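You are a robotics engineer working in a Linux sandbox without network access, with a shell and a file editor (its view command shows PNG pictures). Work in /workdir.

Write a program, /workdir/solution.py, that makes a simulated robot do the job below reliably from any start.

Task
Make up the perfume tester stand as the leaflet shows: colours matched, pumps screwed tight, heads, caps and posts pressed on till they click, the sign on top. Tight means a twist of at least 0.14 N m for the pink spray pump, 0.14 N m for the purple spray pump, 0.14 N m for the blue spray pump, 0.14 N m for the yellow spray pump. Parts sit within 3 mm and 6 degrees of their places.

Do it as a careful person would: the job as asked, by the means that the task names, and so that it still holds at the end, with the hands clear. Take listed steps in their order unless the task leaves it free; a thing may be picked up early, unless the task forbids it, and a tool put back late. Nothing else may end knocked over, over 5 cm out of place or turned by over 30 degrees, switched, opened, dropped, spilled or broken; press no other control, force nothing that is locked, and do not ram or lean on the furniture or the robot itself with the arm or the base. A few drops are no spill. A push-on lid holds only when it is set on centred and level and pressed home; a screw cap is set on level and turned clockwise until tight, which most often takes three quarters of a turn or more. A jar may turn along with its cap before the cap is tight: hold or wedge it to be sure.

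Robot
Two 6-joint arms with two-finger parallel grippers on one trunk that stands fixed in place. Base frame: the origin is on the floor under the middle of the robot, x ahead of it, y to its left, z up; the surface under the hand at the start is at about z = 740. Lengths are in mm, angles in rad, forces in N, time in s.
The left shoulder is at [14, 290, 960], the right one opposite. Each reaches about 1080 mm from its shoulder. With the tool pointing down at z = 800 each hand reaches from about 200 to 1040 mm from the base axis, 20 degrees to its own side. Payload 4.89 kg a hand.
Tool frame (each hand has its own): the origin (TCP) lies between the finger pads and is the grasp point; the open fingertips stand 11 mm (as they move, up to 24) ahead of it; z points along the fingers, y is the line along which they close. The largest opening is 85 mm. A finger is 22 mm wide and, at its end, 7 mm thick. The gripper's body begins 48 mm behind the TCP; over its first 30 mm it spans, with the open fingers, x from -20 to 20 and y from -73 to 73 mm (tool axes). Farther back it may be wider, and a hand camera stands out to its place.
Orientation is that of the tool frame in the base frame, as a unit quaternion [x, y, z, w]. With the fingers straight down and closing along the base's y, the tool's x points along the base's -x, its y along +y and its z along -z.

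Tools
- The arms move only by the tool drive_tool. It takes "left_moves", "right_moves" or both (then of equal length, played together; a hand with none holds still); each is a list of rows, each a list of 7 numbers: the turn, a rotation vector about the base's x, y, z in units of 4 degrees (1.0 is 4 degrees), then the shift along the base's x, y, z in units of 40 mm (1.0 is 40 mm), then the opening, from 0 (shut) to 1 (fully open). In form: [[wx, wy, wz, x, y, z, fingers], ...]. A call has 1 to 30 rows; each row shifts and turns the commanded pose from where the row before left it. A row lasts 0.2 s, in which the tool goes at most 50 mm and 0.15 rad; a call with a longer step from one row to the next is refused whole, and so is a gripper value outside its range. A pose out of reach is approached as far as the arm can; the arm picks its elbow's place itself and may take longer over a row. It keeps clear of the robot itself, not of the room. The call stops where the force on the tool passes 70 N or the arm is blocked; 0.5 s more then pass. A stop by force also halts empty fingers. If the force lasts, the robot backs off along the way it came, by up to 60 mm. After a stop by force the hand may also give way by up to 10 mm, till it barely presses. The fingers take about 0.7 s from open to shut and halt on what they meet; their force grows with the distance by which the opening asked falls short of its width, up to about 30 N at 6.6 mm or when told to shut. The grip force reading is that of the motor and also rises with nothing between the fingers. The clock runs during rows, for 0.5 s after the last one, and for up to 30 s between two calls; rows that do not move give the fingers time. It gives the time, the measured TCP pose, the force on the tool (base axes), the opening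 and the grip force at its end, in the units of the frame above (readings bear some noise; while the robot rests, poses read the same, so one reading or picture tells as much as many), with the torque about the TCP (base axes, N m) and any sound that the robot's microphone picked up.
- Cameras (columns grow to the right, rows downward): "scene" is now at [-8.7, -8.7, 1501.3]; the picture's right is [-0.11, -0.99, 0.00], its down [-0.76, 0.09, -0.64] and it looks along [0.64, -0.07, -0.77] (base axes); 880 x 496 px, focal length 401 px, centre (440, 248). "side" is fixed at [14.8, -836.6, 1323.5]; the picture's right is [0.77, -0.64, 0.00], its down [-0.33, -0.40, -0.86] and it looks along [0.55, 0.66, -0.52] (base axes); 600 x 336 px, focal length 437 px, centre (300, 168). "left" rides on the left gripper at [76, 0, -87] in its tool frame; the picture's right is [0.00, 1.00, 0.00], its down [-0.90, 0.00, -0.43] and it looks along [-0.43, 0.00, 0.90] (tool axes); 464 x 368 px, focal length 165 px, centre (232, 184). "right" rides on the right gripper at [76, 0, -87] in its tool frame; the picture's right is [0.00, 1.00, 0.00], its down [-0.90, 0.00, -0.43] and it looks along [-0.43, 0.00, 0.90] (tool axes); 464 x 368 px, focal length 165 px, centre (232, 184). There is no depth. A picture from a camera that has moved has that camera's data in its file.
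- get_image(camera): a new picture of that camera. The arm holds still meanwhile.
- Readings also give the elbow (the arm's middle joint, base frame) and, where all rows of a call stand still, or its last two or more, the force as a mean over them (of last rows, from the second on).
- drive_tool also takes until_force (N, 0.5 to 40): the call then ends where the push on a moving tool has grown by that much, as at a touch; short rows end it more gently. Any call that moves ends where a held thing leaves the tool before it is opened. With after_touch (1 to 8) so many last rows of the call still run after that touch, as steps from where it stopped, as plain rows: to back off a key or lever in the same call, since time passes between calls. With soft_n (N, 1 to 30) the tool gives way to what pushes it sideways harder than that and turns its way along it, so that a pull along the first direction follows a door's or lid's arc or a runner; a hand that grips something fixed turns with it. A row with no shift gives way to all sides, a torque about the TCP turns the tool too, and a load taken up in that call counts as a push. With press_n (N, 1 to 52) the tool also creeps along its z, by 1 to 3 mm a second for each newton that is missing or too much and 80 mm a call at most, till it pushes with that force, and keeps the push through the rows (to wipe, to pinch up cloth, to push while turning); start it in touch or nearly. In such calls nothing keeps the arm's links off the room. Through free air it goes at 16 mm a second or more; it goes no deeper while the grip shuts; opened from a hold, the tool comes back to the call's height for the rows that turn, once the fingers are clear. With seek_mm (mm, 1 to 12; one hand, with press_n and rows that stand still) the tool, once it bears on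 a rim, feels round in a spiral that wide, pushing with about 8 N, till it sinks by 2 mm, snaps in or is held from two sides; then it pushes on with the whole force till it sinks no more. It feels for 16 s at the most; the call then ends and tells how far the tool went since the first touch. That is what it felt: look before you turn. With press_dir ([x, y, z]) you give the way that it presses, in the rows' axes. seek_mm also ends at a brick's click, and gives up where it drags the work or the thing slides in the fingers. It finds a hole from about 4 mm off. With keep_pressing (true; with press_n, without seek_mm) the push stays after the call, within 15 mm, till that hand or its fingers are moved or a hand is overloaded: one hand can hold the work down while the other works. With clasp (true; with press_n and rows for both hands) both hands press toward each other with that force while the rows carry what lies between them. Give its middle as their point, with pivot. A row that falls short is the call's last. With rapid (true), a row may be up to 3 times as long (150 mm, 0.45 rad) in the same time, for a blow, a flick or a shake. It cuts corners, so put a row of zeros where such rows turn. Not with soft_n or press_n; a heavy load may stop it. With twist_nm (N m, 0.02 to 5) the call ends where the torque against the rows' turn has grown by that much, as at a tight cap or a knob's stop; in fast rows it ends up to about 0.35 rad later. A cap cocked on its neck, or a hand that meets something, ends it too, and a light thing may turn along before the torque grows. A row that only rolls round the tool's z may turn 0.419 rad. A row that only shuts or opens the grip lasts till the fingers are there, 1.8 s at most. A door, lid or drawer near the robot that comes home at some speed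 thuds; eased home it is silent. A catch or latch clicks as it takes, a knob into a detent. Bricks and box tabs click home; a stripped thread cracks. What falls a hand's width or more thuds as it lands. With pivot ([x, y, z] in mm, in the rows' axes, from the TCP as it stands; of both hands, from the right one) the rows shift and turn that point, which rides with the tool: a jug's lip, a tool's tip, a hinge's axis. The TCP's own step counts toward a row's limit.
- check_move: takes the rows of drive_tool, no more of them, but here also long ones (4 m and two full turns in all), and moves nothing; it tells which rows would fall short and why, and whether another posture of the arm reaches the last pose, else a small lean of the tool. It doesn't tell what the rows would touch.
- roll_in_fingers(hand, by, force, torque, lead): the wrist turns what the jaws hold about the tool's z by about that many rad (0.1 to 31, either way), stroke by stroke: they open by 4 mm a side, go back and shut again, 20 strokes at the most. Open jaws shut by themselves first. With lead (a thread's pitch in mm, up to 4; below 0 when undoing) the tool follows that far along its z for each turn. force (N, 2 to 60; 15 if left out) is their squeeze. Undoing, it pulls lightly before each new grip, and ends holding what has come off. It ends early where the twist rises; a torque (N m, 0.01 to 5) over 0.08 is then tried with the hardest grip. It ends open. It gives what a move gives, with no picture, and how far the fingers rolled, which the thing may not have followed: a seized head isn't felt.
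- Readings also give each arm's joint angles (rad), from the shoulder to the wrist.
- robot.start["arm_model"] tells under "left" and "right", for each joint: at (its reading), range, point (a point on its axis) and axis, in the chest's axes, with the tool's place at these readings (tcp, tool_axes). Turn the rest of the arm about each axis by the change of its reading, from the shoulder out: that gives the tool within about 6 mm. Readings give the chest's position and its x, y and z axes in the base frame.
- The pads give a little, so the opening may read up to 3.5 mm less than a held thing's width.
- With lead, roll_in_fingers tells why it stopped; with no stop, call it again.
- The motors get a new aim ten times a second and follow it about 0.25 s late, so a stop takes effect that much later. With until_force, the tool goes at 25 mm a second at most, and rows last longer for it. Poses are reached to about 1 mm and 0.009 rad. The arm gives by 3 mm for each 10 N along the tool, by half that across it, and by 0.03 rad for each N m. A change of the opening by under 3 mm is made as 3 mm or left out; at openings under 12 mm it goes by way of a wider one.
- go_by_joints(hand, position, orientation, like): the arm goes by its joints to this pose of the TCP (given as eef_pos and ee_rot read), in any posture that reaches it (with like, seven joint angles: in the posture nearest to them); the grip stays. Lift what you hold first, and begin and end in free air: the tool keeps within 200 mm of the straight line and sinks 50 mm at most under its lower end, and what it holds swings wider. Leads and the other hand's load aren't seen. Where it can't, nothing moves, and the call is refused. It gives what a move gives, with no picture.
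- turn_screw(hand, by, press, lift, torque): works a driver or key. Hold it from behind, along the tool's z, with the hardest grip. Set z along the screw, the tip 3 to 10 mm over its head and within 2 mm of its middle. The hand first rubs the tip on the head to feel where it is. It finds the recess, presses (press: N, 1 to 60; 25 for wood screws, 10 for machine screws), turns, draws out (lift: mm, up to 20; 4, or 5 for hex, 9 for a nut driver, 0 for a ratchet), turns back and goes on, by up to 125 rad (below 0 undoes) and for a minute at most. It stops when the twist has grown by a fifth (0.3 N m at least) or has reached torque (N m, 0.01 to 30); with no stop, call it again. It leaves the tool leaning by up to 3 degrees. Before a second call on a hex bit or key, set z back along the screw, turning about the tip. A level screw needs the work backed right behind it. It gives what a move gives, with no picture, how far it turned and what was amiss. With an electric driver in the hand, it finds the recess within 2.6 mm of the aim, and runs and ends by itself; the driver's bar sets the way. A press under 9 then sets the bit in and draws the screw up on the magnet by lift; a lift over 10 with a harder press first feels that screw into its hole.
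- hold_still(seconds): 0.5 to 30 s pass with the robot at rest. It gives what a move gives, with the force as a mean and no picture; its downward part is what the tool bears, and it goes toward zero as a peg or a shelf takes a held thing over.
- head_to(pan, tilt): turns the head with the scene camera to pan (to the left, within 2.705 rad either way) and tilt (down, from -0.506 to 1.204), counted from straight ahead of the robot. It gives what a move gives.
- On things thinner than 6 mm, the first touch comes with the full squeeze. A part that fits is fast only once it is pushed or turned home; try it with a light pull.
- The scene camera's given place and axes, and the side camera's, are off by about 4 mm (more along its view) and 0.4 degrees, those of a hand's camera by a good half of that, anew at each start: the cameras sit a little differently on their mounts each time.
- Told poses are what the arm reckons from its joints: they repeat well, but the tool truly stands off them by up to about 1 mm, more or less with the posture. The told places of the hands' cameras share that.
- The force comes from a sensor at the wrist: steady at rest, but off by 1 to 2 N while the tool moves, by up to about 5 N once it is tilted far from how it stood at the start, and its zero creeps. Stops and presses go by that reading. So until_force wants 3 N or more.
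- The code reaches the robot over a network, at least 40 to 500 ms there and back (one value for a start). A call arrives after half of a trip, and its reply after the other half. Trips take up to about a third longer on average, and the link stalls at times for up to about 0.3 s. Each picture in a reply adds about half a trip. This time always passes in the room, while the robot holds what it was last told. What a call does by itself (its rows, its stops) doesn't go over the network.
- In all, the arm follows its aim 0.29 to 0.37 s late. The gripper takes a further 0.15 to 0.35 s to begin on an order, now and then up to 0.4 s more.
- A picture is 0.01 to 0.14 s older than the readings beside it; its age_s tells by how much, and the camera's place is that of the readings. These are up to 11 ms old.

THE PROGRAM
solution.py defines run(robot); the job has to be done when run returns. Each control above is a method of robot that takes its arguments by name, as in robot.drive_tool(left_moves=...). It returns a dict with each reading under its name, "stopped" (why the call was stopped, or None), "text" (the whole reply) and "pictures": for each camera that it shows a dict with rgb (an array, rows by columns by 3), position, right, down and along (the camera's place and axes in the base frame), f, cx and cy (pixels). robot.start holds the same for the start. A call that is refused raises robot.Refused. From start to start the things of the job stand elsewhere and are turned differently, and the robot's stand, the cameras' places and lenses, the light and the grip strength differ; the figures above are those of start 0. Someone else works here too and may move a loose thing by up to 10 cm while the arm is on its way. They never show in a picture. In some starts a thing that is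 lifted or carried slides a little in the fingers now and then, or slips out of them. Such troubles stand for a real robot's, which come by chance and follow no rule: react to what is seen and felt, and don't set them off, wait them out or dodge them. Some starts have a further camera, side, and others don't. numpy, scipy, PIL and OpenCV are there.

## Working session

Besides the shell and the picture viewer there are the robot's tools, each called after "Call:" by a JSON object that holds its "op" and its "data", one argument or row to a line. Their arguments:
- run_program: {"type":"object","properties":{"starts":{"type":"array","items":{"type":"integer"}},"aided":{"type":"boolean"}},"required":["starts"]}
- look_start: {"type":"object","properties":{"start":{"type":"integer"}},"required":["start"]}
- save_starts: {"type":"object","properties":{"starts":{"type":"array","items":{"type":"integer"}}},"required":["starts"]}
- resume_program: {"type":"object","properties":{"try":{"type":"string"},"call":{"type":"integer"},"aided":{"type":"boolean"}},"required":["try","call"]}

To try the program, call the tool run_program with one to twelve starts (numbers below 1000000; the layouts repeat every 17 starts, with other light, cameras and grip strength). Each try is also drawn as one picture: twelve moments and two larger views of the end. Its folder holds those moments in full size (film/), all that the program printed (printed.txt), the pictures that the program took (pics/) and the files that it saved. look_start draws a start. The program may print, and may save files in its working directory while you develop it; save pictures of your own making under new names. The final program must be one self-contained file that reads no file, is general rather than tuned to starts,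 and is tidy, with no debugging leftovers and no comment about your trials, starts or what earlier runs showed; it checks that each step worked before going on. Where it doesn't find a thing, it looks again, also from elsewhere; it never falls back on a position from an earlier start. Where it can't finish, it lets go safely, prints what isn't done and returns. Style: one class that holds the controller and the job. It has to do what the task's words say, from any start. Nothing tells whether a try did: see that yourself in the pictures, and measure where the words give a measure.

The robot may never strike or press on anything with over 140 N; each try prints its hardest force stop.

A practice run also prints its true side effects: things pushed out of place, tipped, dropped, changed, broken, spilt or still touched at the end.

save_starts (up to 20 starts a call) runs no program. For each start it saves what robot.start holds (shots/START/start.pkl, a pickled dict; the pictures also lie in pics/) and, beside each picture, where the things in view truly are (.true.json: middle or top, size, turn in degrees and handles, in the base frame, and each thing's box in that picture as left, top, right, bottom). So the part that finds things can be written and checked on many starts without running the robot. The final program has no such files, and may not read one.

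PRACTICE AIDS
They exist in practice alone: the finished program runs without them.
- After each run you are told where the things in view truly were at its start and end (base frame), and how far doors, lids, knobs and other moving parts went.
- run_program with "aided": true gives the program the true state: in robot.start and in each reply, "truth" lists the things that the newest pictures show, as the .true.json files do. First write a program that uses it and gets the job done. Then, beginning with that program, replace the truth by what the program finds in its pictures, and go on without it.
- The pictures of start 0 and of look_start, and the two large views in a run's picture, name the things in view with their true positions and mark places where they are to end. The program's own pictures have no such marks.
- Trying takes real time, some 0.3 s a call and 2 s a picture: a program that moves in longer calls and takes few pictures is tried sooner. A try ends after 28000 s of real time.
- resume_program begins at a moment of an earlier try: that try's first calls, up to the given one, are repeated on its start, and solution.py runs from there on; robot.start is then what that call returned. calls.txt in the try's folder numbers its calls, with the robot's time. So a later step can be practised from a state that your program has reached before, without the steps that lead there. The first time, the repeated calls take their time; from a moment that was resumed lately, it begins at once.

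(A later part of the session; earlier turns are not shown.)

```bash
cd /workdir; sed -n 1,420p src/c_job.py
```

```text
from b_sight import *
# ---------------------------------------------------------------- the job

SEATING = {  # heights over the seat at the last look, on the rim and at rest; the force to feel with and to click
    "bottle": Record(gap=48, rim=22, rest=0, feel=10, push=0),
    "pump": Record(gap=80, rim=13, rest=8, feel=4, push=0),
    "head": Record(gap=45, rim=10, rest=5.5, feel=4, push=30),
    "cap": Record(gap=45, rim=6, rest=1.5, feel=4, push=32),
    "post": Record(gap=42, rim=19.5, rest=2, feel=10, push=45),
    "sign": Record(gap=45, rim=24, rest=0, feel=6, push=0)}
HOLDS = {  # the height on the part, the tool's lean from its axis, how far the tips pass it, the width, the cost
    "bottle": [(55, 0, 7, 36, 0), (55, -45, 9, 36, 3), (55, 45, 9, 36, 3), (55, 90, 14, 36, 4)],
    "pump": [(13, 0, 9, 29.4, 0), (13, -45, 7, 29.4, 1), (12, 90, 9, 29.4, 3), (13, 45, 7, 29.4, 5)],
    "head": [(12, 0, 8, 15.8, 0), (7, -45, -1.2, 15.8, 4), (7, 45, -1.2, 15.8, 4), (12, 90, 6, 15.8, 4),
             (9, -135, -1.2, 15.8, 6), (9, 135, -1.2, 15.8, 6)],
    "cap": [(24, 0, 12, 27.4, 0), (20, -45, 6, 27.4, 4), (20, 45, 6, 27.4, 4), (18, 90, 10, 27.4, 4),
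            (12, -135, 6, 27.4, 6), (12, 135, 6, 27.4, 6)],
    "post": [(125, 0, 8, 7.9, 0), (70, 90, 5.5, 14, 4)],
    "sign": [(40, 0, 15, 18, 0), (40, -45, 10, 18, 4), (40, 45, 10, 18, 4)]}
LYING = {"bottle": 18.2, "pump": 14.7, "head": 7.9, "cap": 13.7, "post": 7}
SYMMETRY = {"bottle": 4, "sign": 2}
TWIST = 0.2
APPROACH = 45
FOUND = 0.12
TRIES = 7


class Job:
    def __init__(self, robot):
        self.robot, self.reading = robot, robot.start
        self.chance = np.random.default_rng(0)
        self.hands = [self.new_hand(name) for name in HANDS]
        self.greys, self.floor, self.daring, self.clicked = {}, TABLE + 200, 0, False
        kinds = [(kind, None) for kind in ("leaflet", "stand", "rack", "block", "sign", "post", "post")]
        kinds += itertools.product(("bottle", "pump", "cap", "head"), COLOURS)
        self.things = [Record(name=f"{colour or 'the'} {kind}", kind=kind, colour=colour, shape=shape_of(kind, colour),
                              frame=None, known=False, upset=False, mounted=False, fast=False, done=False, tries=0)
                       for kind, colour in kinds]
        self.stand, self.pockets = self.thing("stand"), {}

    def new_hand(self, name):
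        start, joints = self.robot.start, self.robot.start["arm_model"][name]
        real = norm(joints["axis"], axis=1) > 0.5
        points, axes, zero, limits = (np.array(joints[key])[real] for key in ("point", "axis", "at", "range"))
        chest, tool = pose(start["chest position"]), pose(joints["tcp"])
        chest[:3, :3], tool[:3, :3] = np.transpose(start["chest axes"]), np.transpose(joints["tool_axes"])
        arm = Record(chest=chest, tool=tool, points=points, axes=unit(axes), zero=zero, limits=limits)
        hand = Record(name=name, side=HANDS[name], arm=arm, sag=0.0, twist=np.eye(4), opening=85, parked=False,
                      held=None, load=None)
        hand.aim = self.tool(hand)
        hand.camera = inv(hand.aim) @ view_of(start["pictures"][name]).told
        return hand

    def all_of(self, kind):
        return [thing for thing in self.things if thing.kind == kind]

    def thing(self, kind, colour=None):
        return next(thing for thing in self.all_of(kind) if thing.colour == colour)

    def around(self, without=()):
        """The things whose places are known, less some."""
        return [thing for thing in self.things if thing.known and all(thing is not other for other in without)]

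    def column(self, part):
        """The parts of this part's colour that are on the stand."""
        return [thing for thing in self.things if thing.mounted and part.colour and thing.colour == part.colour]

    def holder(self, part):
        return next((hand for hand in self.hands if hand.held is part), None)

    def seat_of(self, part):
        """The pose in which a part is to end."""
        if part.kind == "post":
            return self.stand.frame @ pose((*POST_HOLES[part is self.all_of("post")[0]], 30))
        if part.kind == "sign":
            return self.stand.frame @ pose((0, POST_HOLES[0][1], 145.3))
        height = {"bottle": 8, "pump": 80, "head": 108, "cap": 98.7}[part.kind]
        return self.stand.frame @ pose((*self.pockets[part.colour], height))

    # ------------------------------------------------------------ moving

    def tool(self, hand):
        turn = Rotation.from_quat(self.reading[hand.name + "_ee_rot"]).as_rotvec()
        return pose(self.reading[hand.name + "_eef_pos"] + UP * hand.sag, turn)

    def width(self, hand):
        return self.reading[hand.name + "_gripper_width"]

    def drive(self, hand, *targets, pace=45, rest=0, **options):
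        """Moves through poses in straight lines. Tells whether a touch, if one was asked for, ended the move.

        Rows count from the commanded pose, which can't be read. So hand.aim keeps its account, and is drawn
        toward the readings after moves that are long enough for the arm to have followed them closely.
        """
        rows, step = [], np.zeros(3)
        for target in targets:
            step, turn = step_between(hand.aim, target)
            count = int(np.ceil(max(norm(step) / pace, norm(turn) / 0.14, 1e-3)))
            rows += [np.r_[np.degrees(turn) / 4 / count, step / 40 / count, hand.opening / 85].tolist()] * count
            hand.aim = target
        rows += [[0.0] * 6 + [hand.opening / 85]] * rest
        for first in range(0, len(rows), 30):
            self.reading = self.robot.drive_tool(**{hand.name + "_moves": rows[first:first + 30]}, **options)
            self.clicked |= "snap" in self.reading["text"] or "click" in self.reading["text"]
            if stopped := self.reading["stopped"]:
                break
        shift, turn = step_between(hand.aim, self.tool(hand))
        if stopped and "as was asked" not in stopped:
            raise RuntimeError(stopped)
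        if stopped:
            hand.aim = nudged(hand.aim, unit(step) * (shift @ unit(step)))
        elif norm(step) > 3.5:
            hand.aim = nudged(hand.aim, shift / 2, turn / 2)
        return bool(stopped)

    def set_fingers(self, hand, opening):
        hand.opening = min(opening, 85)
        self.drive(hand, rest=2)

    def cloud(self, without=()):
        skins = [placed(thing.frame, thing.shape.skin) for thing in self.around(without)]
        return cKDTree(np.vstack([np.zeros((1, 3))] + skins), balanced_tree=False)

    def room(self, tools, opening, without=(), load=np.empty((0, 3))):
        """For each pose, the least gap from the hand and its load to the things around, and its lowest point."""
        points = placed(tools, np.vstack([gripper(round(opening)).skin, load]))
        gaps = self.cloud(without).query(points, distance_upper_bound=30)[0].min(1)
        return np.minimum(gaps, 30), points[..., 2].min(1)

    def strain(self, hand, tools, without=()):
        """For each pose, how awkward it is for the arm: infinite out of reach or if the wrist would hit something."""
        angles, reached = arm_angles(hand.arm, tools)
        joints = arm_chain(hand.arm, angles)[1]
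        wrist = np.stack([drawn_back(tools, 242)[:, :3, 3], joints[:, 4], joints[:, 3],
                          0.75 * joints[:, 3] + 0.25 * joints[:, 2]], 1)
        gaps = np.minimum(self.cloud(without).query(wrist, distance_upper_bound=100)[0], wrist[..., 2] - TABLE).min(1)
        fits = reached & (gaps > 72) & (abs(hand.side * wrist[..., 1] - 160) < 640).all(1)
        cost = (3 * ramp(gaps, 100, 72) + 2 * ramp(abs(angles[:, 5]), 1.8, 3) + 2 * ramp(angles[:, 2], 0.9, 0.3)
                + 4 * ramp(abs(angles[:, 4] - np.pi / 2), 0.8, 1.5) + 2 * ramp(-hand.side * tools[:, 1, 3], 0, 400))
        return np.where(fits, cost, np.inf)

    def travel(self, hand, target):
        """Goes to a pose with the other hand out of the way."""
        for other in self.hands:
            if other is not hand and not other.parked:
                self.park(other)
        self.cross(hand, target)

    def cross(self, hand, target):
        """Goes up, across over all things, and down to a pose, turning the way that the joints do."""
        hand.parked, ends = False, np.array([hand.aim, target])
        angles = arm_angles(hand.arm, ends)[0]
        turns = arm_chain(hand.arm, np.linspace(*angles, 21))[0]
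        sweep = 20 * max(norm(step_between(*pair)[1]) for pair in zip(turns, turns[1:]))
        count = 2 + int(max(norm(step_between(*ends)[0]) / 44, sweep / 0.135))
        path, line = arm_chain(hand.arm, np.linspace(*angles, count))[0], np.linspace(*ends[:, :3, 3], count)
        load = placed(hand.load, hand.held.shape.skin[::4]) if hand.held else np.empty((0, 3))
        for height in np.arange(self.floor, 1200, 20):
            path[:, :3, 3] = np.maximum(line, (-np.inf, -np.inf, height))
            gaps, lowest = self.room(path, self.width(hand), load=load)
            if gaps.min() > 25 and lowest.min() > self.floor:
                break
        self.drive(hand, *path, target, rest=1)
        if norm(step_between(self.tool(hand), target)[0]) > 8:
            raise RuntimeError("the arm fell short")

    def park(self, hand):
        self.cross(hand, nudged(DOWN, (330, 600 * hand.side, 1080), UP * 0.5 * hand.side))
        hand.parked = True

    # ------------------------------------------------------------ seeing

    def look(self, hand=None):
        """A picture from a hand's camera or, without a hand, from the head's."""
        name = hand.name if hand else "scene"
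        view = view_of(self.robot.get_image(camera=name)["pictures"][name])
        view.hand = hand
        wipe(view)
        if hand:
            self.align(view)
            view.tool = nudged(view.told @ inv(hand.camera), UP * hand.sag)
            draw(view, gripper(round(self.width(hand))), view.tool)
            view.hand_depth = view.depth
            if hand.held:
                hand.held.frame = view.tool @ hand.load
        grey, greys = table_colour(view), self.greys.setdefault(name, [])
        if grey is not None:
            greys.append(grey)
        sort_colours(view, np.median(greys, 0) if greys else np.full(3, 90.0))
        return view

    def align(self, view):
        if view.hand:
            view.frame = nudged(view.told @ view.hand.twist, UP * view.hand.sag)

    def compose(self, views, without=()):
        """Enters all known and held things in the views, less some."""
        held = [hand.held for hand in self.hands if hand.held and all(hand.held is not other for other in without)]
        for view in views:
            wipe(view)
            for thing in self.around(without) + held:
                draw(view, thing.shape, thing.frame)

    def rests(self, thing, upset):
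        """The ways in which a thing may rest on the table."""
        lying = [pose(UP * LYING[thing.kind]) @ pitched(90)] if thing.kind in LYING else []
        rests = lying if thing.kind in ("pump", "post") else [np.eye(4)] + lying * upset
        if upset and thing.kind in ("head", "cap"):
            rests.append(pose(UP * thing.shape.corners[:, 2].max()) @ DOWN)
        if upset and thing.kind == "sign":
            rests.append(pose(UP * 9, (np.pi / 2, 0, 0)))
        return pose(UP * TABLE) @ np.array(rests)

    def berths(self, thing):
        """The poses that a thing would have in the holes of its holder."""
        kind, holes, top = {"pump": ("rack", RACK_HOLES, 64), "post": ("block", BLOCK_HOLES, 25.5)}.get(
            thing.kind, (None, None, None))
        if kind and self.thing(kind).known:
            return self.thing(kind).frame @ pose([(*hole, top) for hole in holes])
        return []

    def search(self, thing, views, reach=np.inf):
        """The pose of a thing that fits the views' colours best, within reach of its last place, and its match."""
        frames = guesses_for(views, thing.shape, self.rests(thing, thing.upset), self.chance)
        allowed = (abs(frames[:, :2, 3] - (700, 0)) < (420, 750)).all(1)
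        if thing.kind == "leaflet":
            allowed &= frames[:, 0, 0] > 0.9
        if thing.frame is not None:
            allowed &= norm(frames[:, :2, 3] - thing.frame[:2, 3], axis=1) < reach
        match, stride = matcher(views, thing.shape), np.ptp(thing.shape.corners, axis=0).max() / 12 + 2
        found = [(None, -1)]
        if allowed.any():
            found.append(climb(match, thing.shape, frames[allowed][:1500], self.chance, stride))
        if len(berths := self.berths(thing)):
            frame, score = climb(match, thing.shape, berths, self.chance, 2)
            found.append((frame, score + 0.1))
        return max(found, key=lambda one: one[1])

    def spot(self, things, views, reach=np.inf):
        """Finds things that look alike. Each order is tried, as the first one found takes its pixels from the rest."""
        trials = []
        for order in itertools.permutations(things):
            trial, copies = [], [copy.copy(view) for view in views]
            for view in copies:
                view.depth, view.spent = view.depth.copy(), copy.deepcopy(view.spent)
            for thing in order:
                frame, score = self.search(thing, copies, reach)
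                if score > FOUND:
                    trial.append((thing, frame, score))
                    for view in copies:
                        draw(view, thing.shape, frame)
            trials.append(trial)
        for thing, frame, _ in max(trials, key=lambda trial: sum(score for *_, score in trial)):
            self.put(thing, frame)
            if thing.kind in ("stand", "rack", "block", "sign"):
                self.measure(thing, [view for view in views if view.hand], (4, 4, 0, 0, 0, 0.05))
            for view in views:
                draw(view, thing.shape, thing.frame)

    def spot_missing(self, views, reach=np.inf):
        """Searches the views for the things whose places aren't known, but for those that may have fallen over."""
        self.compose(views)
        for thing in self.things[1:]:
            if not (thing.known or thing.upset or self.holder(thing)):
                twins = [self.thing("cap", thing.colour)] if thing.kind == "pump" else []
                large = thing.kind in ("stand", "rack", "block", "sign")
                self.spot([thing] + [twin for twin in twins if not twin.known],
                          [view for view in views if view.hand or large], reach)

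    def put(self, thing, frame):
        """Notes a thing's pose. What is mounted moves with the stand."""
        if thing is self.stand:
            for part in self.things:
                if part.mounted:
                    part.frame = frame @ inv(thing.frame) @ part.frame
        thing.frame, thing.known = frame, True

    def lose(self, part):
        part.known, part.mounted, part.fast, part.upset = False, False, False, True

    def measure(self, thing, views, spread):
        """Corrects a thing's pose by its edges in views composed without it. Gives the share of edge confirmed."""
        change, support = fit_body(views, [thing], spread, pose(thing.frame[:3, 3]))
        if support > 0.3:
            self.put(thing, change @ thing.frame)
        return support

    def confirm(self, part, view, spread, pivot, plane=np.eye(3)):
        """Fits a part by its edges, both from its noted pose and from where its colours lie.

        Gives its pose, the share of edge confirmed and the match of the colours.
        """
        self.compose([view], [part])
        match, fits = matcher([view], part.shape), []
        coloured = climb(match, part.shape, part.frame[None], self.chance, 3.5, plane)[0]
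        for start, trust in ((part.frame, 0.1), (coloured, 0)):
            change, support = fit_body([view], [part], spread, pivot, start @ inv(part.frame))
            score = match((change @ part.frame)[None])[0][0]
            fits.append((trust + support + 0.3 * score, change @ part.frame, support, score))
        return max(fits, key=lambda fit: fit[0])[1:]

    def refresh(self, view):
        """Notes which loose things have left their places, as far as the view shows, and looks for them nearby."""
        self.compose([view])
        for thing in self.around()[1:]:
            (score,), (share,) = matcher([view], thing.shape, drawn=True)(thing.frame[None])
            if share > 0.45 and score < -0.6 and not thing.mounted:
                thing.known = False
        self.spot_missing([view], 130)

    def sweep(self, hand, stations):
        """Pictures from the stations or from a little above them, as far as the hand gets there."""
        views = []
        for tool in stations:
            tools = pose(np.outer(np.arange(6) * 25, UP)) @ tool
            load = placed(hand.load, hand.held.shape.skin[::4]) if hand.held else np.empty((0, 3))
            usable = np.isfinite(self.strain(hand, tools)) & (self.room(tools, 85, load=load)[0] > 25)
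            if usable.any():
                self.travel(hand, tools[usable][0])
                views.append(self.look(hand))
        return views

    def survey(self, shift=(0, 0, 0)):
        """Pictures of the whole table."""
        views = []
        for hand, lanes in zip(self.hands, ((400, 80), (-560, -250))):
            places = [(x, lanes[0], 990) for x in (500, 680, 860)] + [(x, lanes[1], 990) for x in (860, 680, 500)]
            views += self.sweep(hand, pose(np.add(places, shift)) @ DOWN)
        return views

    def circle_round(self, place, z):
        """Pictures of a place from all sides."""
        hand = self.hands[int(place[1] < -50)]
        hand.opening, centre = 85, np.clip(place[:2], (400, -680), (920, 600))
        return self.sweep(hand, pose((*centre, z)) @ spun(np.radians([-135, -45, 45, 135])) @ pose((-90, 0, 0)) @ DOWN)

    def calibrate(self, hand):
        """Finds how the camera truly sits on the hand, and the hand's error in height, from views of the stand."""
        stand, (x, y) = self.stand, self.stand.frame[:2, 3]
        bearing = np.arctan2(y - 420 * hand.side, x - 60) + 0.2 * hand.side
        sides = (-135, 0, 20), (-45, 0, 20), (-45, 35, 80), (45, 35, 80), (45, 0, 20), (135, 0, 20)
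        views = self.sweep(hand, [pose((x, y, 950), UP * (bearing + np.radians(yaw))) @ pose((out, 0, 0))
                                  @ pitched(180 + lean) for yaw, lean, out in sides])
        self.compose(views, [stand])
        self.put(stand, climb(matcher(views, stand.shape), stand.shape, stand.frame[None], self.chance, 5)[0])

        def scenes(numbers):
            frame = nudged(stand.frame, numbers[6:9], UP * numbers[9])
            return [(view, stand.shape, inv(view.frame @ pose(numbers[:3], numbers[3:6])) @ frame) for view in views]

        spread = 4, 4, 6, 0.01, 0.01, 0.01, 4, 4, 2, 0.02
        numbers, support = fit_edges(scenes, spread, np.zeros(10), (5, 4, 3, 2, 1.5, 1.5))
        if len(views) < 3 or support < 0.6:
            raise RuntimeError("the stand isn't seen clearly")
        hand.twist, hand.sag = hand.twist @ pose(numbers[:3], numbers[3:6]), hand.sag - numbers[8]
        hand.aim = nudged(hand.aim, -UP * numbers[8])
        self.put(stand, nudged(stand.frame, numbers[6:9] * (1, 1, 0), UP * numbers[9]))
        return views

    def read_tags(self, views):
        """Gives each colour the pocket with its tag."""
        votes, tags = 0.0, placed(self.stand.frame, np.c_[TAGS, np.full(len(TAGS), 30)])
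        for view in views:
            pixels, inside = lookup(view, placed(inv(view.frame), tags))
            votes += np.array([view.maps[colour][pixels] * inside for colour in COLOURS], float)
        order = max(itertools.permutations(range(len(TAGS))), key=lambda order: np.trace(votes[:, order]))
        self.pockets = {colour: POCKETS[index] for colour, index in zip(COLOURS, order)}

    def get_bearings(self):
        """Finds the stand, checks the cameras against it, and finds all else."""
        for thing in self.things:
            thing.known, thing.frame = False, None
        for hand in self.hands:
            self.park(hand)
        views = [self.look()]
        self.spot([self.thing("leaflet")], views)
        views += self.survey(self.daring * self.chance.uniform(-20, 20, 3) * (1, 1, 0))
        self.compose(views)
        self.spot([self.stand], views)
        if not self.stand.known:
            raise RuntimeError("the stand isn't found")
        close = [view for hand in self.hands[::-1] for view in self.calibrate(hand)]
        for view in views + close:
            self.align(view)
        self.read_tags(close)
        self.spot_missing(views + close[::3])
        self.floor = TABLE + 100

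    def locate(self, part):
        """Looks for a part that isn't where it was: first around its last place, then over the whole table."""
        for shift in (None, (0, 0, 0), (60, 110, 20))[part.frame is None:]:
            views = self.survey(shift) if shift else self.circle_round(part.frame[:3, 3], 960)
            self.spot_missing(views, np.inf if shift else 300)
            if part.upset and self.on_seat(part, views):
                return
            if not part.known:
                self.spot([part], views)
            if part.known:
                return self.examine(part)
        part.upset = True
        raise RuntimeError("it isn't found")

    def on_seat(self, part, views):
        """Tells whether a lost part has come to rest on its seat, and notes it if so."""
        there = Record(shape=part.shape, frame=nudged(self.seat_of(part), UP * SEATING[part.kind].rest))
        change, support = fit_body(views, [there], (0.5, 0.5, 4, 0, 0, 0), pose(there.frame[:3, 3]))
        if support > 0.4 and matcher(views, part.shape)((change @ there.frame)[None])[0][0] > 0:
            part.frame, part.known, part.mounted, part.upset = change @ there.frame, True, True, False
        return part.mounted

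    def examine(self, part):
        """Finds from close by which way up a part rests."""
        middle = placed(part.frame, part.shape.corners.mean(0)[None])[0]
        views = self.circle_round(middle, 880)
        self.compose(views, [part])
        match, fits = matcher(views, part.shape), []
        centre = part.shape.corners.mean(0)
        starts = [part.frame[None]]
        for rest in self.rests(part, True):
            frames = spins(24) @ rest
```

```bash
cd /workdir; sed -n 420,790p src/c_job.py
```

```text
            frames = spins(24) @ rest
            starts.append(nudged(frames, (middle - placed(frames, centre[None])[:, 0]) * (1, 1, 0)))
        found = [climb(match, part.shape, frames, self.chance, 4)[0] for frames in starts]
        found += [pose(place) @ spun(np.pi) @ pose(-place) @ frame for frame in found if abs(frame[2, 2]) < 0.5
                  for place in placed(frame, centre[None])]
        for frame in found:
            there = Record(shape=part.shape, frame=frame)
            change, support = fit_body(views, [there], (2, 2, 0, 0, 0, 0.05), pose(frame[:3, 3]))
            merit = support + match((change @ frame)[None])[0][0] + 0.04 * (frame[2, 2] > 0.9)
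            fits.append((merit, change @ frame))
        part.frame, part.upset = max(fits, key=lambda fit: fit[0])[1], False

    # ------------------------------------------------------------ grasping

    def hold_costs(self, tools, opening, without):
        """For each pose, the cost of the squeeze there and on the way in for the open hand; infinite if too tight."""
        way = drawn_back(tools[:, None], np.array([0, 20, APPROACH])).reshape(-1, 4, 4)
        gaps, lowest = (values.reshape(-1, 3).min(1) for values in self.room(way, opening, without))
        return np.where((gaps > 3) & (lowest > TABLE + 0.5), 6 * ramp(gaps, 10, 3) + 2 * ramp(gaps, 25, 10), np.inf)

    def best_tool(self, tools, opening, without, hands):
        """For each hand, the least cost among the poses, and the number of that pose."""
        costs = np.full((len(hands), len(tools)), np.inf)
        usable = np.flatnonzero(tools[:, 2, 2] < 0.1)
        if len(usable):
            both = np.vstack([tools[usable], drawn_back(tools[usable], 90)])
            costs[:, usable] = [self.strain(hand, both, without).reshape(2, -1).max(0) for hand in hands]
        usable = np.isfinite(costs).any(0)
        if usable.any():
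            costs[:, usable] += self.hold_costs(tools[usable], opening, without)
        costs += self.daring * self.chance.random(costs.shape)
        return list(zip(costs.min(1), costs.argmin(1)))

    def turned(self, part, frames):
        """The poses together with those that look the same for this part."""
        return (np.reshape(frames, (-1, 1, 4, 4)) @ spins(SYMMETRY.get(part.kind, 24))).reshape(-1, 4, 4)

    def plan(self, part, goals):
        """The cheapest hand and grasp for taking a part to one of the goals, or None."""
        best = None
        for height, lean, bite, width, cost in HOLDS[part.kind]:
            point = -28 * (part.kind == "sign"), 0, height
            hold = pose(point) @ pitched(180 + lean) @ pose(UP * (bite - fingertip(width)))
            grasps = self.turned(part, part.frame) @ hold
            grasps = grasps[(abs(grasps[:, 2, 1]) < 0.13) & (grasps[:, 2, 2] < 0.1)]
            if not len(grasps) or best and best.cost < cost:
                continue
            picks = self.best_tool(grasps, width + 12, [part], self.hands)
            drops = self.best_tool(self.turned(part, goals) @ hold, width + 9, [part] + self.column(part), self.hands)
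            for hand, (pick_cost, pick), (drop_cost, _) in zip(self.hands, picks, drops):
                total = cost + pick_cost + drop_cost + 0.7 * hand.parked
                if total < (best.cost if best else np.inf):
                    best = Record(cost=total, hand=hand, hold=hold, width=width, grasp=grasps[pick])
        return best

    def spare_places(self, part):
        """Some poses in which a part could rest on the table, clear of all else."""
        rests = self.rests(part, True)[:2]
        frames = (pose(self.chance.uniform((540, -400, 0), (800, 350, 0), (200, 3)))
                  @ spun(self.chance.uniform(0, 2 * np.pi, 200)) @ rests[np.arange(200) % len(rests)])
        gaps = self.cloud([part]).query(placed(frames, part.shape.skin[::10]))[0].min(1)
        return frames[np.argsort(-np.minimum(gaps, 70), kind="stable")[:12]]

    def grasp_near(self, part, plan):
        """The planned grasp, fitted to where the part is now."""
        grasps = part.frame @ spins(SYMMETRY.get(part.kind, 720)) @ plan.hold
        return grasps[np.argmax((grasps[:, :3, :3] * plan.grasp[:3, :3]).sum((1, 2)))]

    def sight(self, part, hand):
        """Looks at a loose part from close by and measures it. Tells whether it is still about where it was."""
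        view, before = self.look(hand), part.frame
        frame, support, score = self.confirm(part, view, (3, 3, 0, 0, 0, 0.05), pose(before[:3, 3]))
        part.known = support > 0.3 and score > -0.35 and support + score > 0.3
        if part.known:
            part.frame = frame
        self.refresh(view)
        return part.known and norm(part.frame[:3, 3] - before[:3, 3]) < 10

    def fetch(self, part, plan):
        """Takes a part as planned and lifts it."""
        hand, grasp = plan.hand, plan.grasp
        hand.opening = 85
        self.travel(hand, drawn_back(grasp, 100))
        for legs in ([(90, 10), (30, 5)], [(25, 5), (5, 5), (0, 2)]):
            if not self.sight(part, hand):
                raise RuntimeError("it has moved")
            grasp = self.grasp_near(part, plan)
            if hand.opening != plan.width + 12:
                self.set_fingers(hand, plan.width + 12)
            for back, pace in legs:
                if self.drive(hand, drawn_back(grasp, back), pace=pace, rest=1, until_force=5) and back:
                    self.lose(part)
                    raise RuntimeError("the fingers met something")
        self.set_fingers(hand, 0)
        if not -4 < self.width(hand) - plan.width < 1.5:
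            self.lose(part)
            raise RuntimeError("the fingers missed it")
        shift, turn = step_between(np.eye(4), inv(self.tool(hand)) @ grasp)
        hand.load = pose(shift * (1, 0, 1), turn * (0, 1, 0)) @ inv(plan.hold)
        hand.held, hand.grip, part.known = part, self.width(hand), False
        self.measure_load(hand, self.look(hand), (2, 0.4, 0, 0.003, 0.005, 0.003))
        self.drive(hand, nudged(hand.aim, UP * 30), pace=10)

    def measure_load(self, hand, view, spread=(0.1, 0.3, 4, 0.003, 0.02, 0.003)):
        """Finds how the held part sits in the fingers. The spread is for level, across the fingers, and up."""
        part, pivot = hand.held, view.tool @ pose(UP * 15)
        if abs(self.width(hand) - hand.grip) > 4:
            raise RuntimeError("it has slipped out")
        level = unit(np.cross(pivot[:3, 1], UP))
        pivot[:3, :3] = np.transpose([level, pivot[:3, 1], np.cross(level, pivot[:3, 1])])
        frame, support, _ = self.confirm(part, view, spread, pivot, pivot[:3, [2, 0, 1]].T)
        if support > 0.3:
            part.frame, hand.load = frame, inv(view.tool) @ frame

    def goal_for(self, hand, goals):
        """The goal, turned as the part allows, that is handiest for the way the part is held; or None."""
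        part = hand.held
        goals = self.turned(part, goals)
        (cost, index), = self.best_tool(goals @ inv(hand.load), hand.grip + 9, [part] + self.column(part), [hand])
        return goals[index] if np.isfinite(cost) else None

    def release(self, hand):
        """Lets go of what the hand holds, and draws back."""
        if hand.held:
            self.put(hand.held, self.tool(hand) @ hand.load)
        hand.held = None
        if not hand.opening:
            self.set_fingers(hand, round(self.width(hand)) + 10)
        self.drive(hand, drawn_back(hand.aim, APPROACH), pace=15, rest=1)

    def set_down(self, hand):
        """Puts the held part on the table, to be taken anew."""
        part = hand.held
        for _ in range(4):
            if (goal := self.goal_for(hand, self.spare_places(part))) is not None:
                break
        else:
            raise RuntimeError("there is no place to put it")
        self.travel(hand, nudged(goal, UP * 50) @ inv(hand.load))
        self.measure_load(hand, self.look(hand))
        for height, pace in ((40, 10), (10, 5), (-4, 1.5)):
            if self.drive(hand, nudged(goal, UP * height) @ inv(hand.load), pace=pace, until_force=4):
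                break
        self.release(hand)
        self.put(part, goal)

    # ------------------------------------------------------------ assembling

    def sight_seat(self, view, part):
        """Measures the stand, and what a part goes on to, from close by. Gives the part's seat."""
        self.compose([view], [self.stand])
        if self.measure(self.stand, [view], (2, 2, 1.5, 0, 0, 0.01)) < 0.45:
            self.compose([view], [self.stand] + [thing for thing in self.things if thing.mounted])
            self.spot([self.stand], [view], 150)
            raise RuntimeError("the stand isn't where it was")
        kinds = {"pump": ["bottle"], "head": ["pump"], "cap": ["pump", "head"]}.get(part.kind, [])
        below, seat = [self.thing(kind, part.colour) for kind in kinds], self.seat_of(part)
        self.compose([view], below)
        change, support = fit_body([view], below, (0.5, 0.5, 0, 0, 0, 0), pose(seat[:3, 3]))
        return change @ seat if support > 0.3 else seat

    def height(self, hand, seat):
        """How high the held part is over a seat."""
        return (self.tool(hand) @ hand.load - seat)[2, 3]

    def lower(self, hand, seat):
        """Lowers the held part toward a seat until it rests on something. Gives its height over the seat."""
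        seating = SEATING[hand.held.kind]
        legs = [(max(self.height(hand, seat) - 4, seating.rim + 3), 4, 4), (seating.rim + 3, 4, seating.feel),
                (seating.rest - 3, 1.2, seating.feel)]
        for height, pace, force in legs:
            if self.drive(hand, nudged(seat, UP * height) @ inv(hand.load), pace=pace, rest=1, until_force=force):
                break
        return self.height(hand, seat)

    def insert(self, hand, goal):
        """Sets the held part on its seat. Where it stops on the rim, it is lifted and tried a little to the side."""
        part, seating = hand.held, SEATING[hand.held.kind]
        seat, spin, self.clicked = goal, inv(self.seat_of(part)) @ goal, False
        self.travel(hand, nudged(seat, UP * (seating.gap + 10)) @ inv(hand.load))
        for gap in (seating.gap, None):
            view = self.look(hand)
            self.measure_load(hand, view)
            seat = self.sight_seat(view, part) @ spin
            if gap:
                self.drive(hand, nudged(seat, UP * gap) @ inv(hand.load), rest=1)
        shifts = np.vstack([np.zeros(3), 1.3 * spins(6)[[0, 3, 1, 4, 2, 5], :3, 0]])
        shifts += 0.3 * self.daring * self.chance.uniform(-1, 1, 3) * (1, 1, 0)
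        inside, heights = (seating.rim + seating.rest) / 2, []
        for shift in shifts:
            heights.append(self.lower(hand, nudged(seat, shift)))
            if not inside < heights[-1] < seating.rim + 6:
                break
            self.drive(hand, nudged(hand.aim, UP * (seating.rim + 7 - heights[-1])))
        else:
            heights.append(self.lower(hand, nudged(seat, shifts[np.argmin(heights)])))
        if heights[-1] > max(inside, seating.rest + 6.5):
            raise RuntimeError("it doesn't go in")
        if seating.push and not self.push(hand, heights[-1] + 1, seating.push):
            self.measure_load(hand, self.look(hand))
            if self.height(hand, seat) > 4:
                raise RuntimeError("it doesn't go on")
        part.mounted, part.fast = True, self.clicked if seating.push else part.kind != "pump"
        self.release(hand)
        part.frame = nudged(self.seat_of(part) @ spin, UP * seating.rest * (not part.fast))

    def push(self, hand, depth, force):
        """Pushes down until it clicks, the force is reached or the depth is used up. Tells whether it clicked."""
        start = hand.aim
        for step in np.arange(3, depth + force / 2.3, 3):
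            if self.clicked or self.reading[hand.name + "_ft_force"][2] > force:
                break
            self.drive(hand, nudged(start, UP * -step), pace=1)
        self.drive(hand, nudged(hand.aim, UP * max(self.tool(hand)[2, 3] - hand.aim[2, 3], 0)))
        return self.clicked

    def inspect(self, part, hand):
        """Checks by sight that a part is on its seat. Gives the seat, and the part's height over it."""
        if hand.opening < 50:
            self.set_fingers(hand, 50)
        view = self.look(hand)
        seat = self.sight_seat(view, part)
        frame, support, score = self.confirm(part, view, (0.4, 0.4, 4, 0, 0, 0.02), pose(part.frame[:3, 3]))
        if support < 0.25 or support + score < 0:
            self.lose(part)
            raise RuntimeError("it isn't on its seat")
        return seat, (frame - seat)[2, 3]

    def from_above(self, part, tips, opening):
        """Brings a hand over a mounted part. Gives the hand, and its pose with the tips at that height on the part."""
        holds = spins(24) @ pose(UP * (tips + fingertip(opening))) @ DOWN
        choices = self.best_tool(at_height(self.seat_of(part), part.frame[2, 3]) @ holds, opening,
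                                 [part] + self.column(part), self.hands)
        cost, hand, hold = min([(cost + 2 * hand.parked, hand, holds[index])
                                for hand, (cost, index) in zip(self.hands, choices)], key=lambda one: one[0])
        if not np.isfinite(cost):
            raise RuntimeError("there is no room over it")
        hand.opening = 50
        self.travel(hand, drawn_back(at_height(self.seat_of(part), part.frame[2, 3]) @ hold, APPROACH))
        seat, height = self.inspect(part, hand)
        tool = nudged(seat, UP * np.clip(height, 0, SEATING[part.kind].rim)) @ hold
        self.set_fingers(hand, opening)
        self.drive(hand, drawn_back(tool, APPROACH - 15), pace=10, rest=1)
        return hand, tool

    def press(self, part):
        """Presses a part home with the shut fingertips."""
        top, force = part.shape.corners[:, 2].max(), 50 if SEATING[part.kind].push else 15
        hand, tool = self.from_above(part, top, 0)
        self.clicked = False
        for back, pace in ((5, 5), (-10, 1.2)):
            if self.drive(hand, drawn_back(tool, back), pace=pace, until_force=5):
                break
        part.fast = self.push(hand, 8, force) or not SEATING[part.kind].push
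        self.drive(hand, drawn_back(tool, APPROACH), pace=15, rest=1)
        return hand

    def screw(self, pump):
        """Turns a pump down until the twist is well over what counts as tight."""
        hand, tool = self.from_above(pump, 4, 42)
        if self.drive(hand, tool, pace=4, rest=1, until_force=6):
            raise RuntimeError("the fingers met something")
        self.set_fingers(hand, 0)
        if abs(self.width(hand) - 28.5) > 3:
            raise RuntimeError("the fingers missed it")
        for _ in range(5):
            self.reading = self.robot.roll_in_fingers(hand=hand.name, by=8, force=30, torque=TWIST, lead=3)
            pump.fast = "torque asked" in (self.reading["stopped"] or "")
            if pump.fast:
                break
        hand.aim = self.tool(hand)
        self.set_fingers(hand, 44)
        self.release(hand)
        return hand

    def mount(self, part, plan):
        """Takes a part to its seat, makes it fast and checks it, going on from the state that it is in."""
        hand = self.holder(part)
        if not part.mounted:
            if not hand:
                hand = plan.hand
                self.fetch(part, plan)
            elif part.tries % 2 == 0:
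                return self.set_down(hand)
            if (goal := self.goal_for(hand, self.seat_of(part))) is None:
                return self.set_down(hand)
            self.insert(hand, goal)
        if not (part.fast and hand):
            hand = self.screw(part) if part.kind == "pump" else self.press(part)
        if not part.fast:
            raise RuntimeError("it doesn't get fast")
        part.frame = at_height(part.frame, self.seat_of(part)[2, 3])
        if self.inspect(part, hand)[1] > 3.5 and not SEATING[part.kind].push:
            part.fast = False
            raise RuntimeError("it sits too high")
        part.done = True

    def recover(self):
        """After a trouble: notes a lost load, and opens and draws back the empty hands."""
        for hand in self.hands:
            hand.aim = self.tool(hand)
            if hand.held and abs(self.width(hand) - hand.grip) > 4:
                hand.held.frame = hand.aim @ hand.load
                self.lose(hand.held)
                hand.held = None
            if not (hand.parked or hand.held):
                self.release(hand)

    def attempt(self, name, action, *arguments):
        """Does something, and gets clear again if it goes wrong. Tells whether it went well."""
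        try:
            action(*arguments)
            return True
        except (RuntimeError, self.robot.Refused) as trouble:
            print(f"{name}: {trouble}")
        for _ in range(2):
            with contextlib.suppress(RuntimeError, self.robot.Refused):
                self.recover()
                break
        return False

    def do_step(self, parts):
        """Mounts the parts of one step of the leaflet, the handiest first. Tells whether all are done."""
        while left := [part for part in parts if not part.done and part.tries < TRIES]:
            self.daring = min(part.tries for part in left)
            begun = [part for part in left if part.mounted or self.holder(part)]
            lost = [part for part in left if not part.known]
            if begun:
                part, plan = begun[0], None
            elif lost:
                lost[0].tries += not self.attempt(lost[0].name, self.locate, lost[0])
                continue
            else:
                plans = [(part, self.plan(part, self.seat_of(part))) for part in left]
                part, plan = min(plans, key=lambda one: one[1].cost + 3 * one[0].tries if one[1] else np.inf)
                if not (plan := plan or self.plan(part, self.spare_places(part))):
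                    print(f"{part.name}: there is no way to take it")
                    part.tries, part.known = part.tries + 1, False
                    continue
            self.daring = part.tries
            self.attempt(part.name, self.mount, part, plan)
            part.tries += 1
            if part.tries >= TRIES and self.holder(part):
                break
        return all(part.done for part in parts)

    def run(self):
        for self.daring in range(3):
            if self.attempt("the table", self.get_bearings):
                all(self.do_step(self.all_of(kind)) for kind in SEATING)
                break
        for hand in self.hands:
            if hand.held:
                self.attempt(hand.held.name, self.set_down, hand)
            self.attempt("the hands", self.park, hand)
        left = [thing.name for thing in self.things if thing.kind in SEATING and not thing.done]
        print("Not done: " + ", ".join(left) if left else "The stand is made up.")


def run(robot):
    Job(robot).run()
```

```bash
cd /workdir; cat src/d_dev.py; cat build.py; cat dev/simplan.py; cat lg.py; cat st.py; ls; ls dev
```

```text
import time as _time, traceback as _tb, pickle as _pk, os as _os, re as _re
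np.set_printoptions(precision=2, suppress=True, linewidth=250)
def _s(a):
    if isinstance(a, Record):
        if hasattr(a, 'hold'): return f"plan({a.hand.name} cost={a.cost:.1f} w={a.width} lean={np.degrees(np.arctan2(a.hold[0,2]*-1,-a.hold[2,2])):.0f} at={_s(a.grasp)})"
        if hasattr(a, 'rgb'): return f"v{getattr(a,'n','')}"
        return getattr(a, 'name', 'rec')
    if isinstance(a, np.ndarray) and a.shape == (4, 4): return f"{a[:3,3]}z{a[:3,2]}y{np.degrees(np.arctan2(-a[0,1],a[1,1])):.1f}"
    if isinstance(a, np.ndarray): return str(a) if a.size < 12 else f"arr{a.shape}"
    if isinstance(a, (list, tuple)): return '[' + ','.join(_s(b) for b in a[:6]) + (f'..{len(a)}' if len(a) > 6 else '') + ']'
    if isinstance(a, float): return f"{a:.2f}"
    return str(a)
_L = Record(depth=0, n=0, calls=0, f=None, job=None, views=[])
def _log(*a):
    print(f"{_L.job.reading['time_s']:6.1f} #{_L.calls}", ' ' * _L.depth + ' '.join(str(b) for b in a), file=_L.f, flush=True)
class _Robot:
    def __init__(s, r): s.r = r; s.start = r.start; s.Refused = r.Refused
    def __getattr__(s, name):
        def call(**k):
            r = getattr(s.r, name)(**k); _L.calls += 1
            if name not in ('get_image', 'check_move'):
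                h = k.get('hand') or ('left' if 'left_moves' in k else 'right'); rows = k.get(h + '_moves', [])
                known = ('time_s', 'left_', 'right_', 'chest', 'head pan')
                t = [l for l in r['text'].split('\n') if l and not l.startswith(known)]
                _log('>', name[:5], h[0], len(rows), {a: b for a, b in k.items() if 'moves' not in a and a != 'hand'} or '', r[h + '_eef_pos'], 'F', r[h + '_ft_force'], 'Tz', r[h + '_wrist_torque'][2], 'w', r[h + '_gripper_width'], r[h + '_finger_force'], t or '')
            elif r.get('truth'): _L.truth = r['truth']
            return r
        return call
def _overlay(v, items, name):
    a = cv2.resize(v.rgb[..., ::-1].copy(), None, fx=2, fy=2, interpolation=cv2.INTER_CUBIC)
    for sh, T in items:
        C = inv(v.frame) @ T; e = edges_in(v, sh, C)
        for q in (pixel_of(v, placed(C, e[:, 0])) + .5) * 2 - .5: cv2.circle(a, tuple(int(u) for u in np.round(q)), 0, (0, 255, 0), -1)
    cv2.imwrite(name, a, [cv2.IMWRITE_JPEG_QUALITY, 88])
def _flush(job):
    for v, held in _L.views[-1:]:
        if v.hand:
            w = copy.copy(v); wipe(w); items = [(t.shape, t.frame) for t in job.around()]
            if held and v.hand.held is held: items.append((held.shape, v.tool @ v.hand.load))
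            for it in items: draw(w, *it)
            _overlay(w, items, f'v/{v.n:03d}.jpg')
    _L.views = []
def _trace(name, after=None, quiet=False):
    f = getattr(Job, name)
    def g(self, *a, **k):
        t = _time.process_time(); pre = after(self, a, None, None) if after else None
        if not quiet: _log(name, ' '.join(_s(b) for b in a))
        _L.depth += 1
        try: r = f(self, *a, **k)
        except Exception as e:
            _L.depth -= 1; _log('!!', name, repr(e)); raise
        _L.depth -= 1
        if quiet: _log(name, ' '.join(_s(b) for b in a), '->', _s(r), after(self, a, r, pre) if after else '', f'{_time.process_time()-t:.1f}s')
        return r
    setattr(Job, name, g)
def _d(A, B): s, w = step_between(A, B); return f"d{s} r{np.degrees(w)}"
for _n in ('get_bearings', 'locate', 'fetch', 'insert', 'release', 'press', 'screw', 'mount', 'recover', 'park', 'from_above', 'set_down', 'lose'):
    if hasattr(Job, _n): _trace(_n)
for _n in ('plan', 'search', 'push', 'lower', 'sight', 'on_seat'):
    if hasattr(Job, _n): _trace(_n, quiet=True)
def _fr(s, a, r, pre): return a[0].frame if pre is None else _d(pre, a[0].frame) + ' ' + _s(a[0].frame)
_trace('measure', _fr, True); _trace('examine', _fr, True)
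def _wrap(name, text):
    f = getattr(Job, name)
    def g(self, *a, **k):
        r = f(self, *a, **k); _log(name, text(self, a, r)); return r
    setattr(Job, name, g)
_wrap('confirm', lambda s, a, r: f"{a[0].name} v{a[1].n} sup {r[1]:.2f} col {r[2]:.2f} {_d(inv(a[3]) @ a[3], inv(a[3]) @ r[0] @ inv(a[0].frame) @ a[3])}")
_wrap('sight_seat', lambda s, a, r: f"{a[1].name} {(r - s.seat_of(a[1]))[:3, 3]}")
_wrap('inspect', lambda s, a, r: f"{a[0].name} h {r[1]:.2f}")
_trace('calibrate', lambda s, a, r, pre: 0 if pre is None else f"{_d(np.eye(4), a[0].twist)} sag {a[0].sag:.2f} {_s(s.stand.frame)}", True)
_look, _drive = Job.look, Job.drive
def _look2(self, hand=None):
    v = _look(self, hand); v.n = _L.n; _L.n += 1; _log('look', v.n)
    _L.views.append((v, hand and hand.held))
    _pk.dump(dict(png=cv2.imencode('.png', v.rgb)[1], told=v.told, frame=v.frame, focal=v.focal, centre=v.centre, hand=hand and hand.name, tool=hand and v.tool, width=hand and self.width(hand), held=hand and hand.held and [t is hand.held for t in self.things].index(True), load=hand and hand.load, grey=np.median(self.greys[hand.name if hand else 'scene'] or [np.full(3, 90.0)], 0), things=[(t.kind, t.colour, t.frame, t.known, t.mounted) for t in self.things], truth=getattr(_L, 'truth', None)), open(f'v/{v.n:03d}.pkl', 'wb'))
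    return v
def _drive2(self, *a, **k):
    _flush(self); return _drive(self, *a, **k)
Job.look, Job.drive = _look2, _drive2
def run(robot):
    _os.makedirs('v', exist_ok=True); _L.f = open('log.txt', 'w'); t0 = _time.time()
    job = _L.job = Job(_Robot(robot))
    try: job.run()
    except Exception: _log(_tb.format_exc()); print(_tb.format_exc()[-600:])
    _log('END real', round(_time.time() - t0), 'cpu', round(_time.process_time()))
import sys
parts=[open('/workdir/src/a_geometry.py').read()]
for f in ('b_sight','c_job'): parts.append(open(f'/workdir/src/{f}.py').read().split('\n',1)[1])
if 'final' not in sys.argv:
    parts.append(open('/workdir/src/d_dev.py').read())
    for a in sys.argv[1:]: parts.append(open(a).read())
open('/workdir/solution.py','w').write('\n\n'.join(parts))
import sys; sys.path[:0]=['/workdir/dev']
from replay import *
def state(s):
    job=newjob(f'start{s}'); d=pickle.load(open(f'/workdir/dev/state{s}.pkl','rb'))
    for t,(k,c,F,kn) in zip(job.things,d['things']): t.frame,t.known=F,kn
    job.pockets=d['pockets']; job.floor=TABLE+100
    return job
def lean(p): return round(np.degrees(np.arctan2(-p.hold[0,2],-p.hold[2,2])))
def sim(s):
    job=state(s); out=[]; t0=time.process_time()
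    for kind in SEATING:
        left=job.all_of(kind); o=[]
        while left:
            plans=[(p,job.plan(p,job.seat_of(p))) for p in left]
            part,plan=min(plans,key=lambda one:one[1].cost if one[1] else np.inf); tag=''
            if not plan: plan=job.plan(part,job.spare_places(part)); tag='R'
            o.append(f"{tag}{plan.hand.name[0]}{plan.cost:.0f}/{lean(plan)}" if plan else f'NONE({part.name}{part.frame[:2,3].round()})')
            part.frame,part.mounted=job.seat_of(part),True; left=[p for p in left if p is not part]
        out.append(kind[:2]+': '+' '.join(o))
    return s,' | '.join(out),f'{time.process_time()-t0:.0f}s'
if __name__=='__main__':
    import multiprocessing as mp
    with mp.Pool(2) as p:
        for r in p.imap(sim,[int(a) for a in sys.argv[1:]] or range(13)): print(*r,flush=True)
import sys,re
# lg.py run from to [drop-regex]
run,a,b=sys.argv[1],int(sys.argv[2]),int(sys.argv[3]); drop=sys.argv[4] if len(sys.argv)>4 else '^$'; keep=sys.argv[5] if len(sys.argv)>5 else '.'
for l in open(f'/workdir/runs/{run}/log.txt'):
    m=re.match(r'\s*[\d.]+ #(\d+)\s+(.*)',l)
    if not m:
        print(l.rstrip()); continue
    if not a<=int(m[1])<=b: continue
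    t=m[2]
    t=re.sub(r'"(left|right) joints allow[^"]*"(, )?','',t).replace(' []','')
    t=re.sub(r'stopped in row (\d+) \(\w+ hand\): the force on the tool changed by as much as was asked[^\'"]*',r'TOUCH\1',t)
    t=re.sub(r'z\[ ?-?0\. +-?0\. +-?1\. *\]','',t); t=re.sub(r' +',' ',t).replace('[ ','[').replace(' ]',']'); t=re.sub(r' \d+\.\ds$','',t)
    t=re.sub(r"'stops so far[^']*'(, )?",'',t).replace(' []','').replace("'s line, as far along as the tool got",'')
    t=t.replace("'until_force': ",'uf').replace('> drive','>'); t=re.sub(r' Tz -?0\.0\d?','',t); t=re.sub(r'(\d)\.(?=[ \]])',r'\1',t); t=re.sub(r'\[v\d+,v\d+,[^\]]*\]','[vs]',t)
    if re.search(drop,t) or not re.search(keep,t): continue
    print(m[1],t[:230])
import sys,re,glob,collections
run=sys.argv[1]; R=collections.defaultdict(list)
for d in sorted(glob.glob(f'/workdir/runs/{run}_start*'),key=lambda d:int(d.split('start')[1])):
    s=d.split('start')[1]; cur=None
    for l in open(d+'/log.txt'):
        if m:=re.search(r'#(\d+) +mount (\w+) (\w+)',l): kind=m[3]; cur=dict(s=s,c=m[1],h=[],x=''); R[kind].append(cur)
        elif cur is None: continue
        elif m:=re.search(r' lower .*-> (\S+)',l): cur['h'].append(float(m[1]))
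        elif m:=re.search(r' push .*-> (\S+)',l): cur['x']+='' if m[1]=='True' else 'N'
        elif m:=re.search(r' inspect .* h (\S+)',l): cur['i']=float(m[1])
        elif m:=re.search(r'!! mount',l): cur['x']+='!'
for k,L in R.items():
    print(k.upper(),' '.join((f"[{c['s']}#{c['c']}:"+','.join(f'{h:.0f}' for h in c['h'])+c['x']+']') if len(c['h'])!=1 or c['x'] else f"{c['h'][0]:.1f}" for c in L))
    I=[c['i'] for c in L if 'i' in c]; print('   inspect',min(I,default=0),max(I,default=0))
build.py
dev
lg.py
mont.py
pics
runs
shots
solution.py
src
st.py
start0
view
z.py
__pycache__
basic.py
data.py
dims.py
exp.py
held.py
layouts.py
mkstates.py
plan2d.py
replay.py
rv.py
show.py
simplan.py
slides.py
state0.pkl
state1.pkl
state10.pkl
state11.pkl
state12.pkl
state2.pkl
state3.pkl
state4.pkl
state5.pkl
state6.pkl
state7.pkl
state8.pkl
state9.pkl
sup.py
t1.py
t2.py
t3.py
t4.py
tr.py
vis.py
why.py
```

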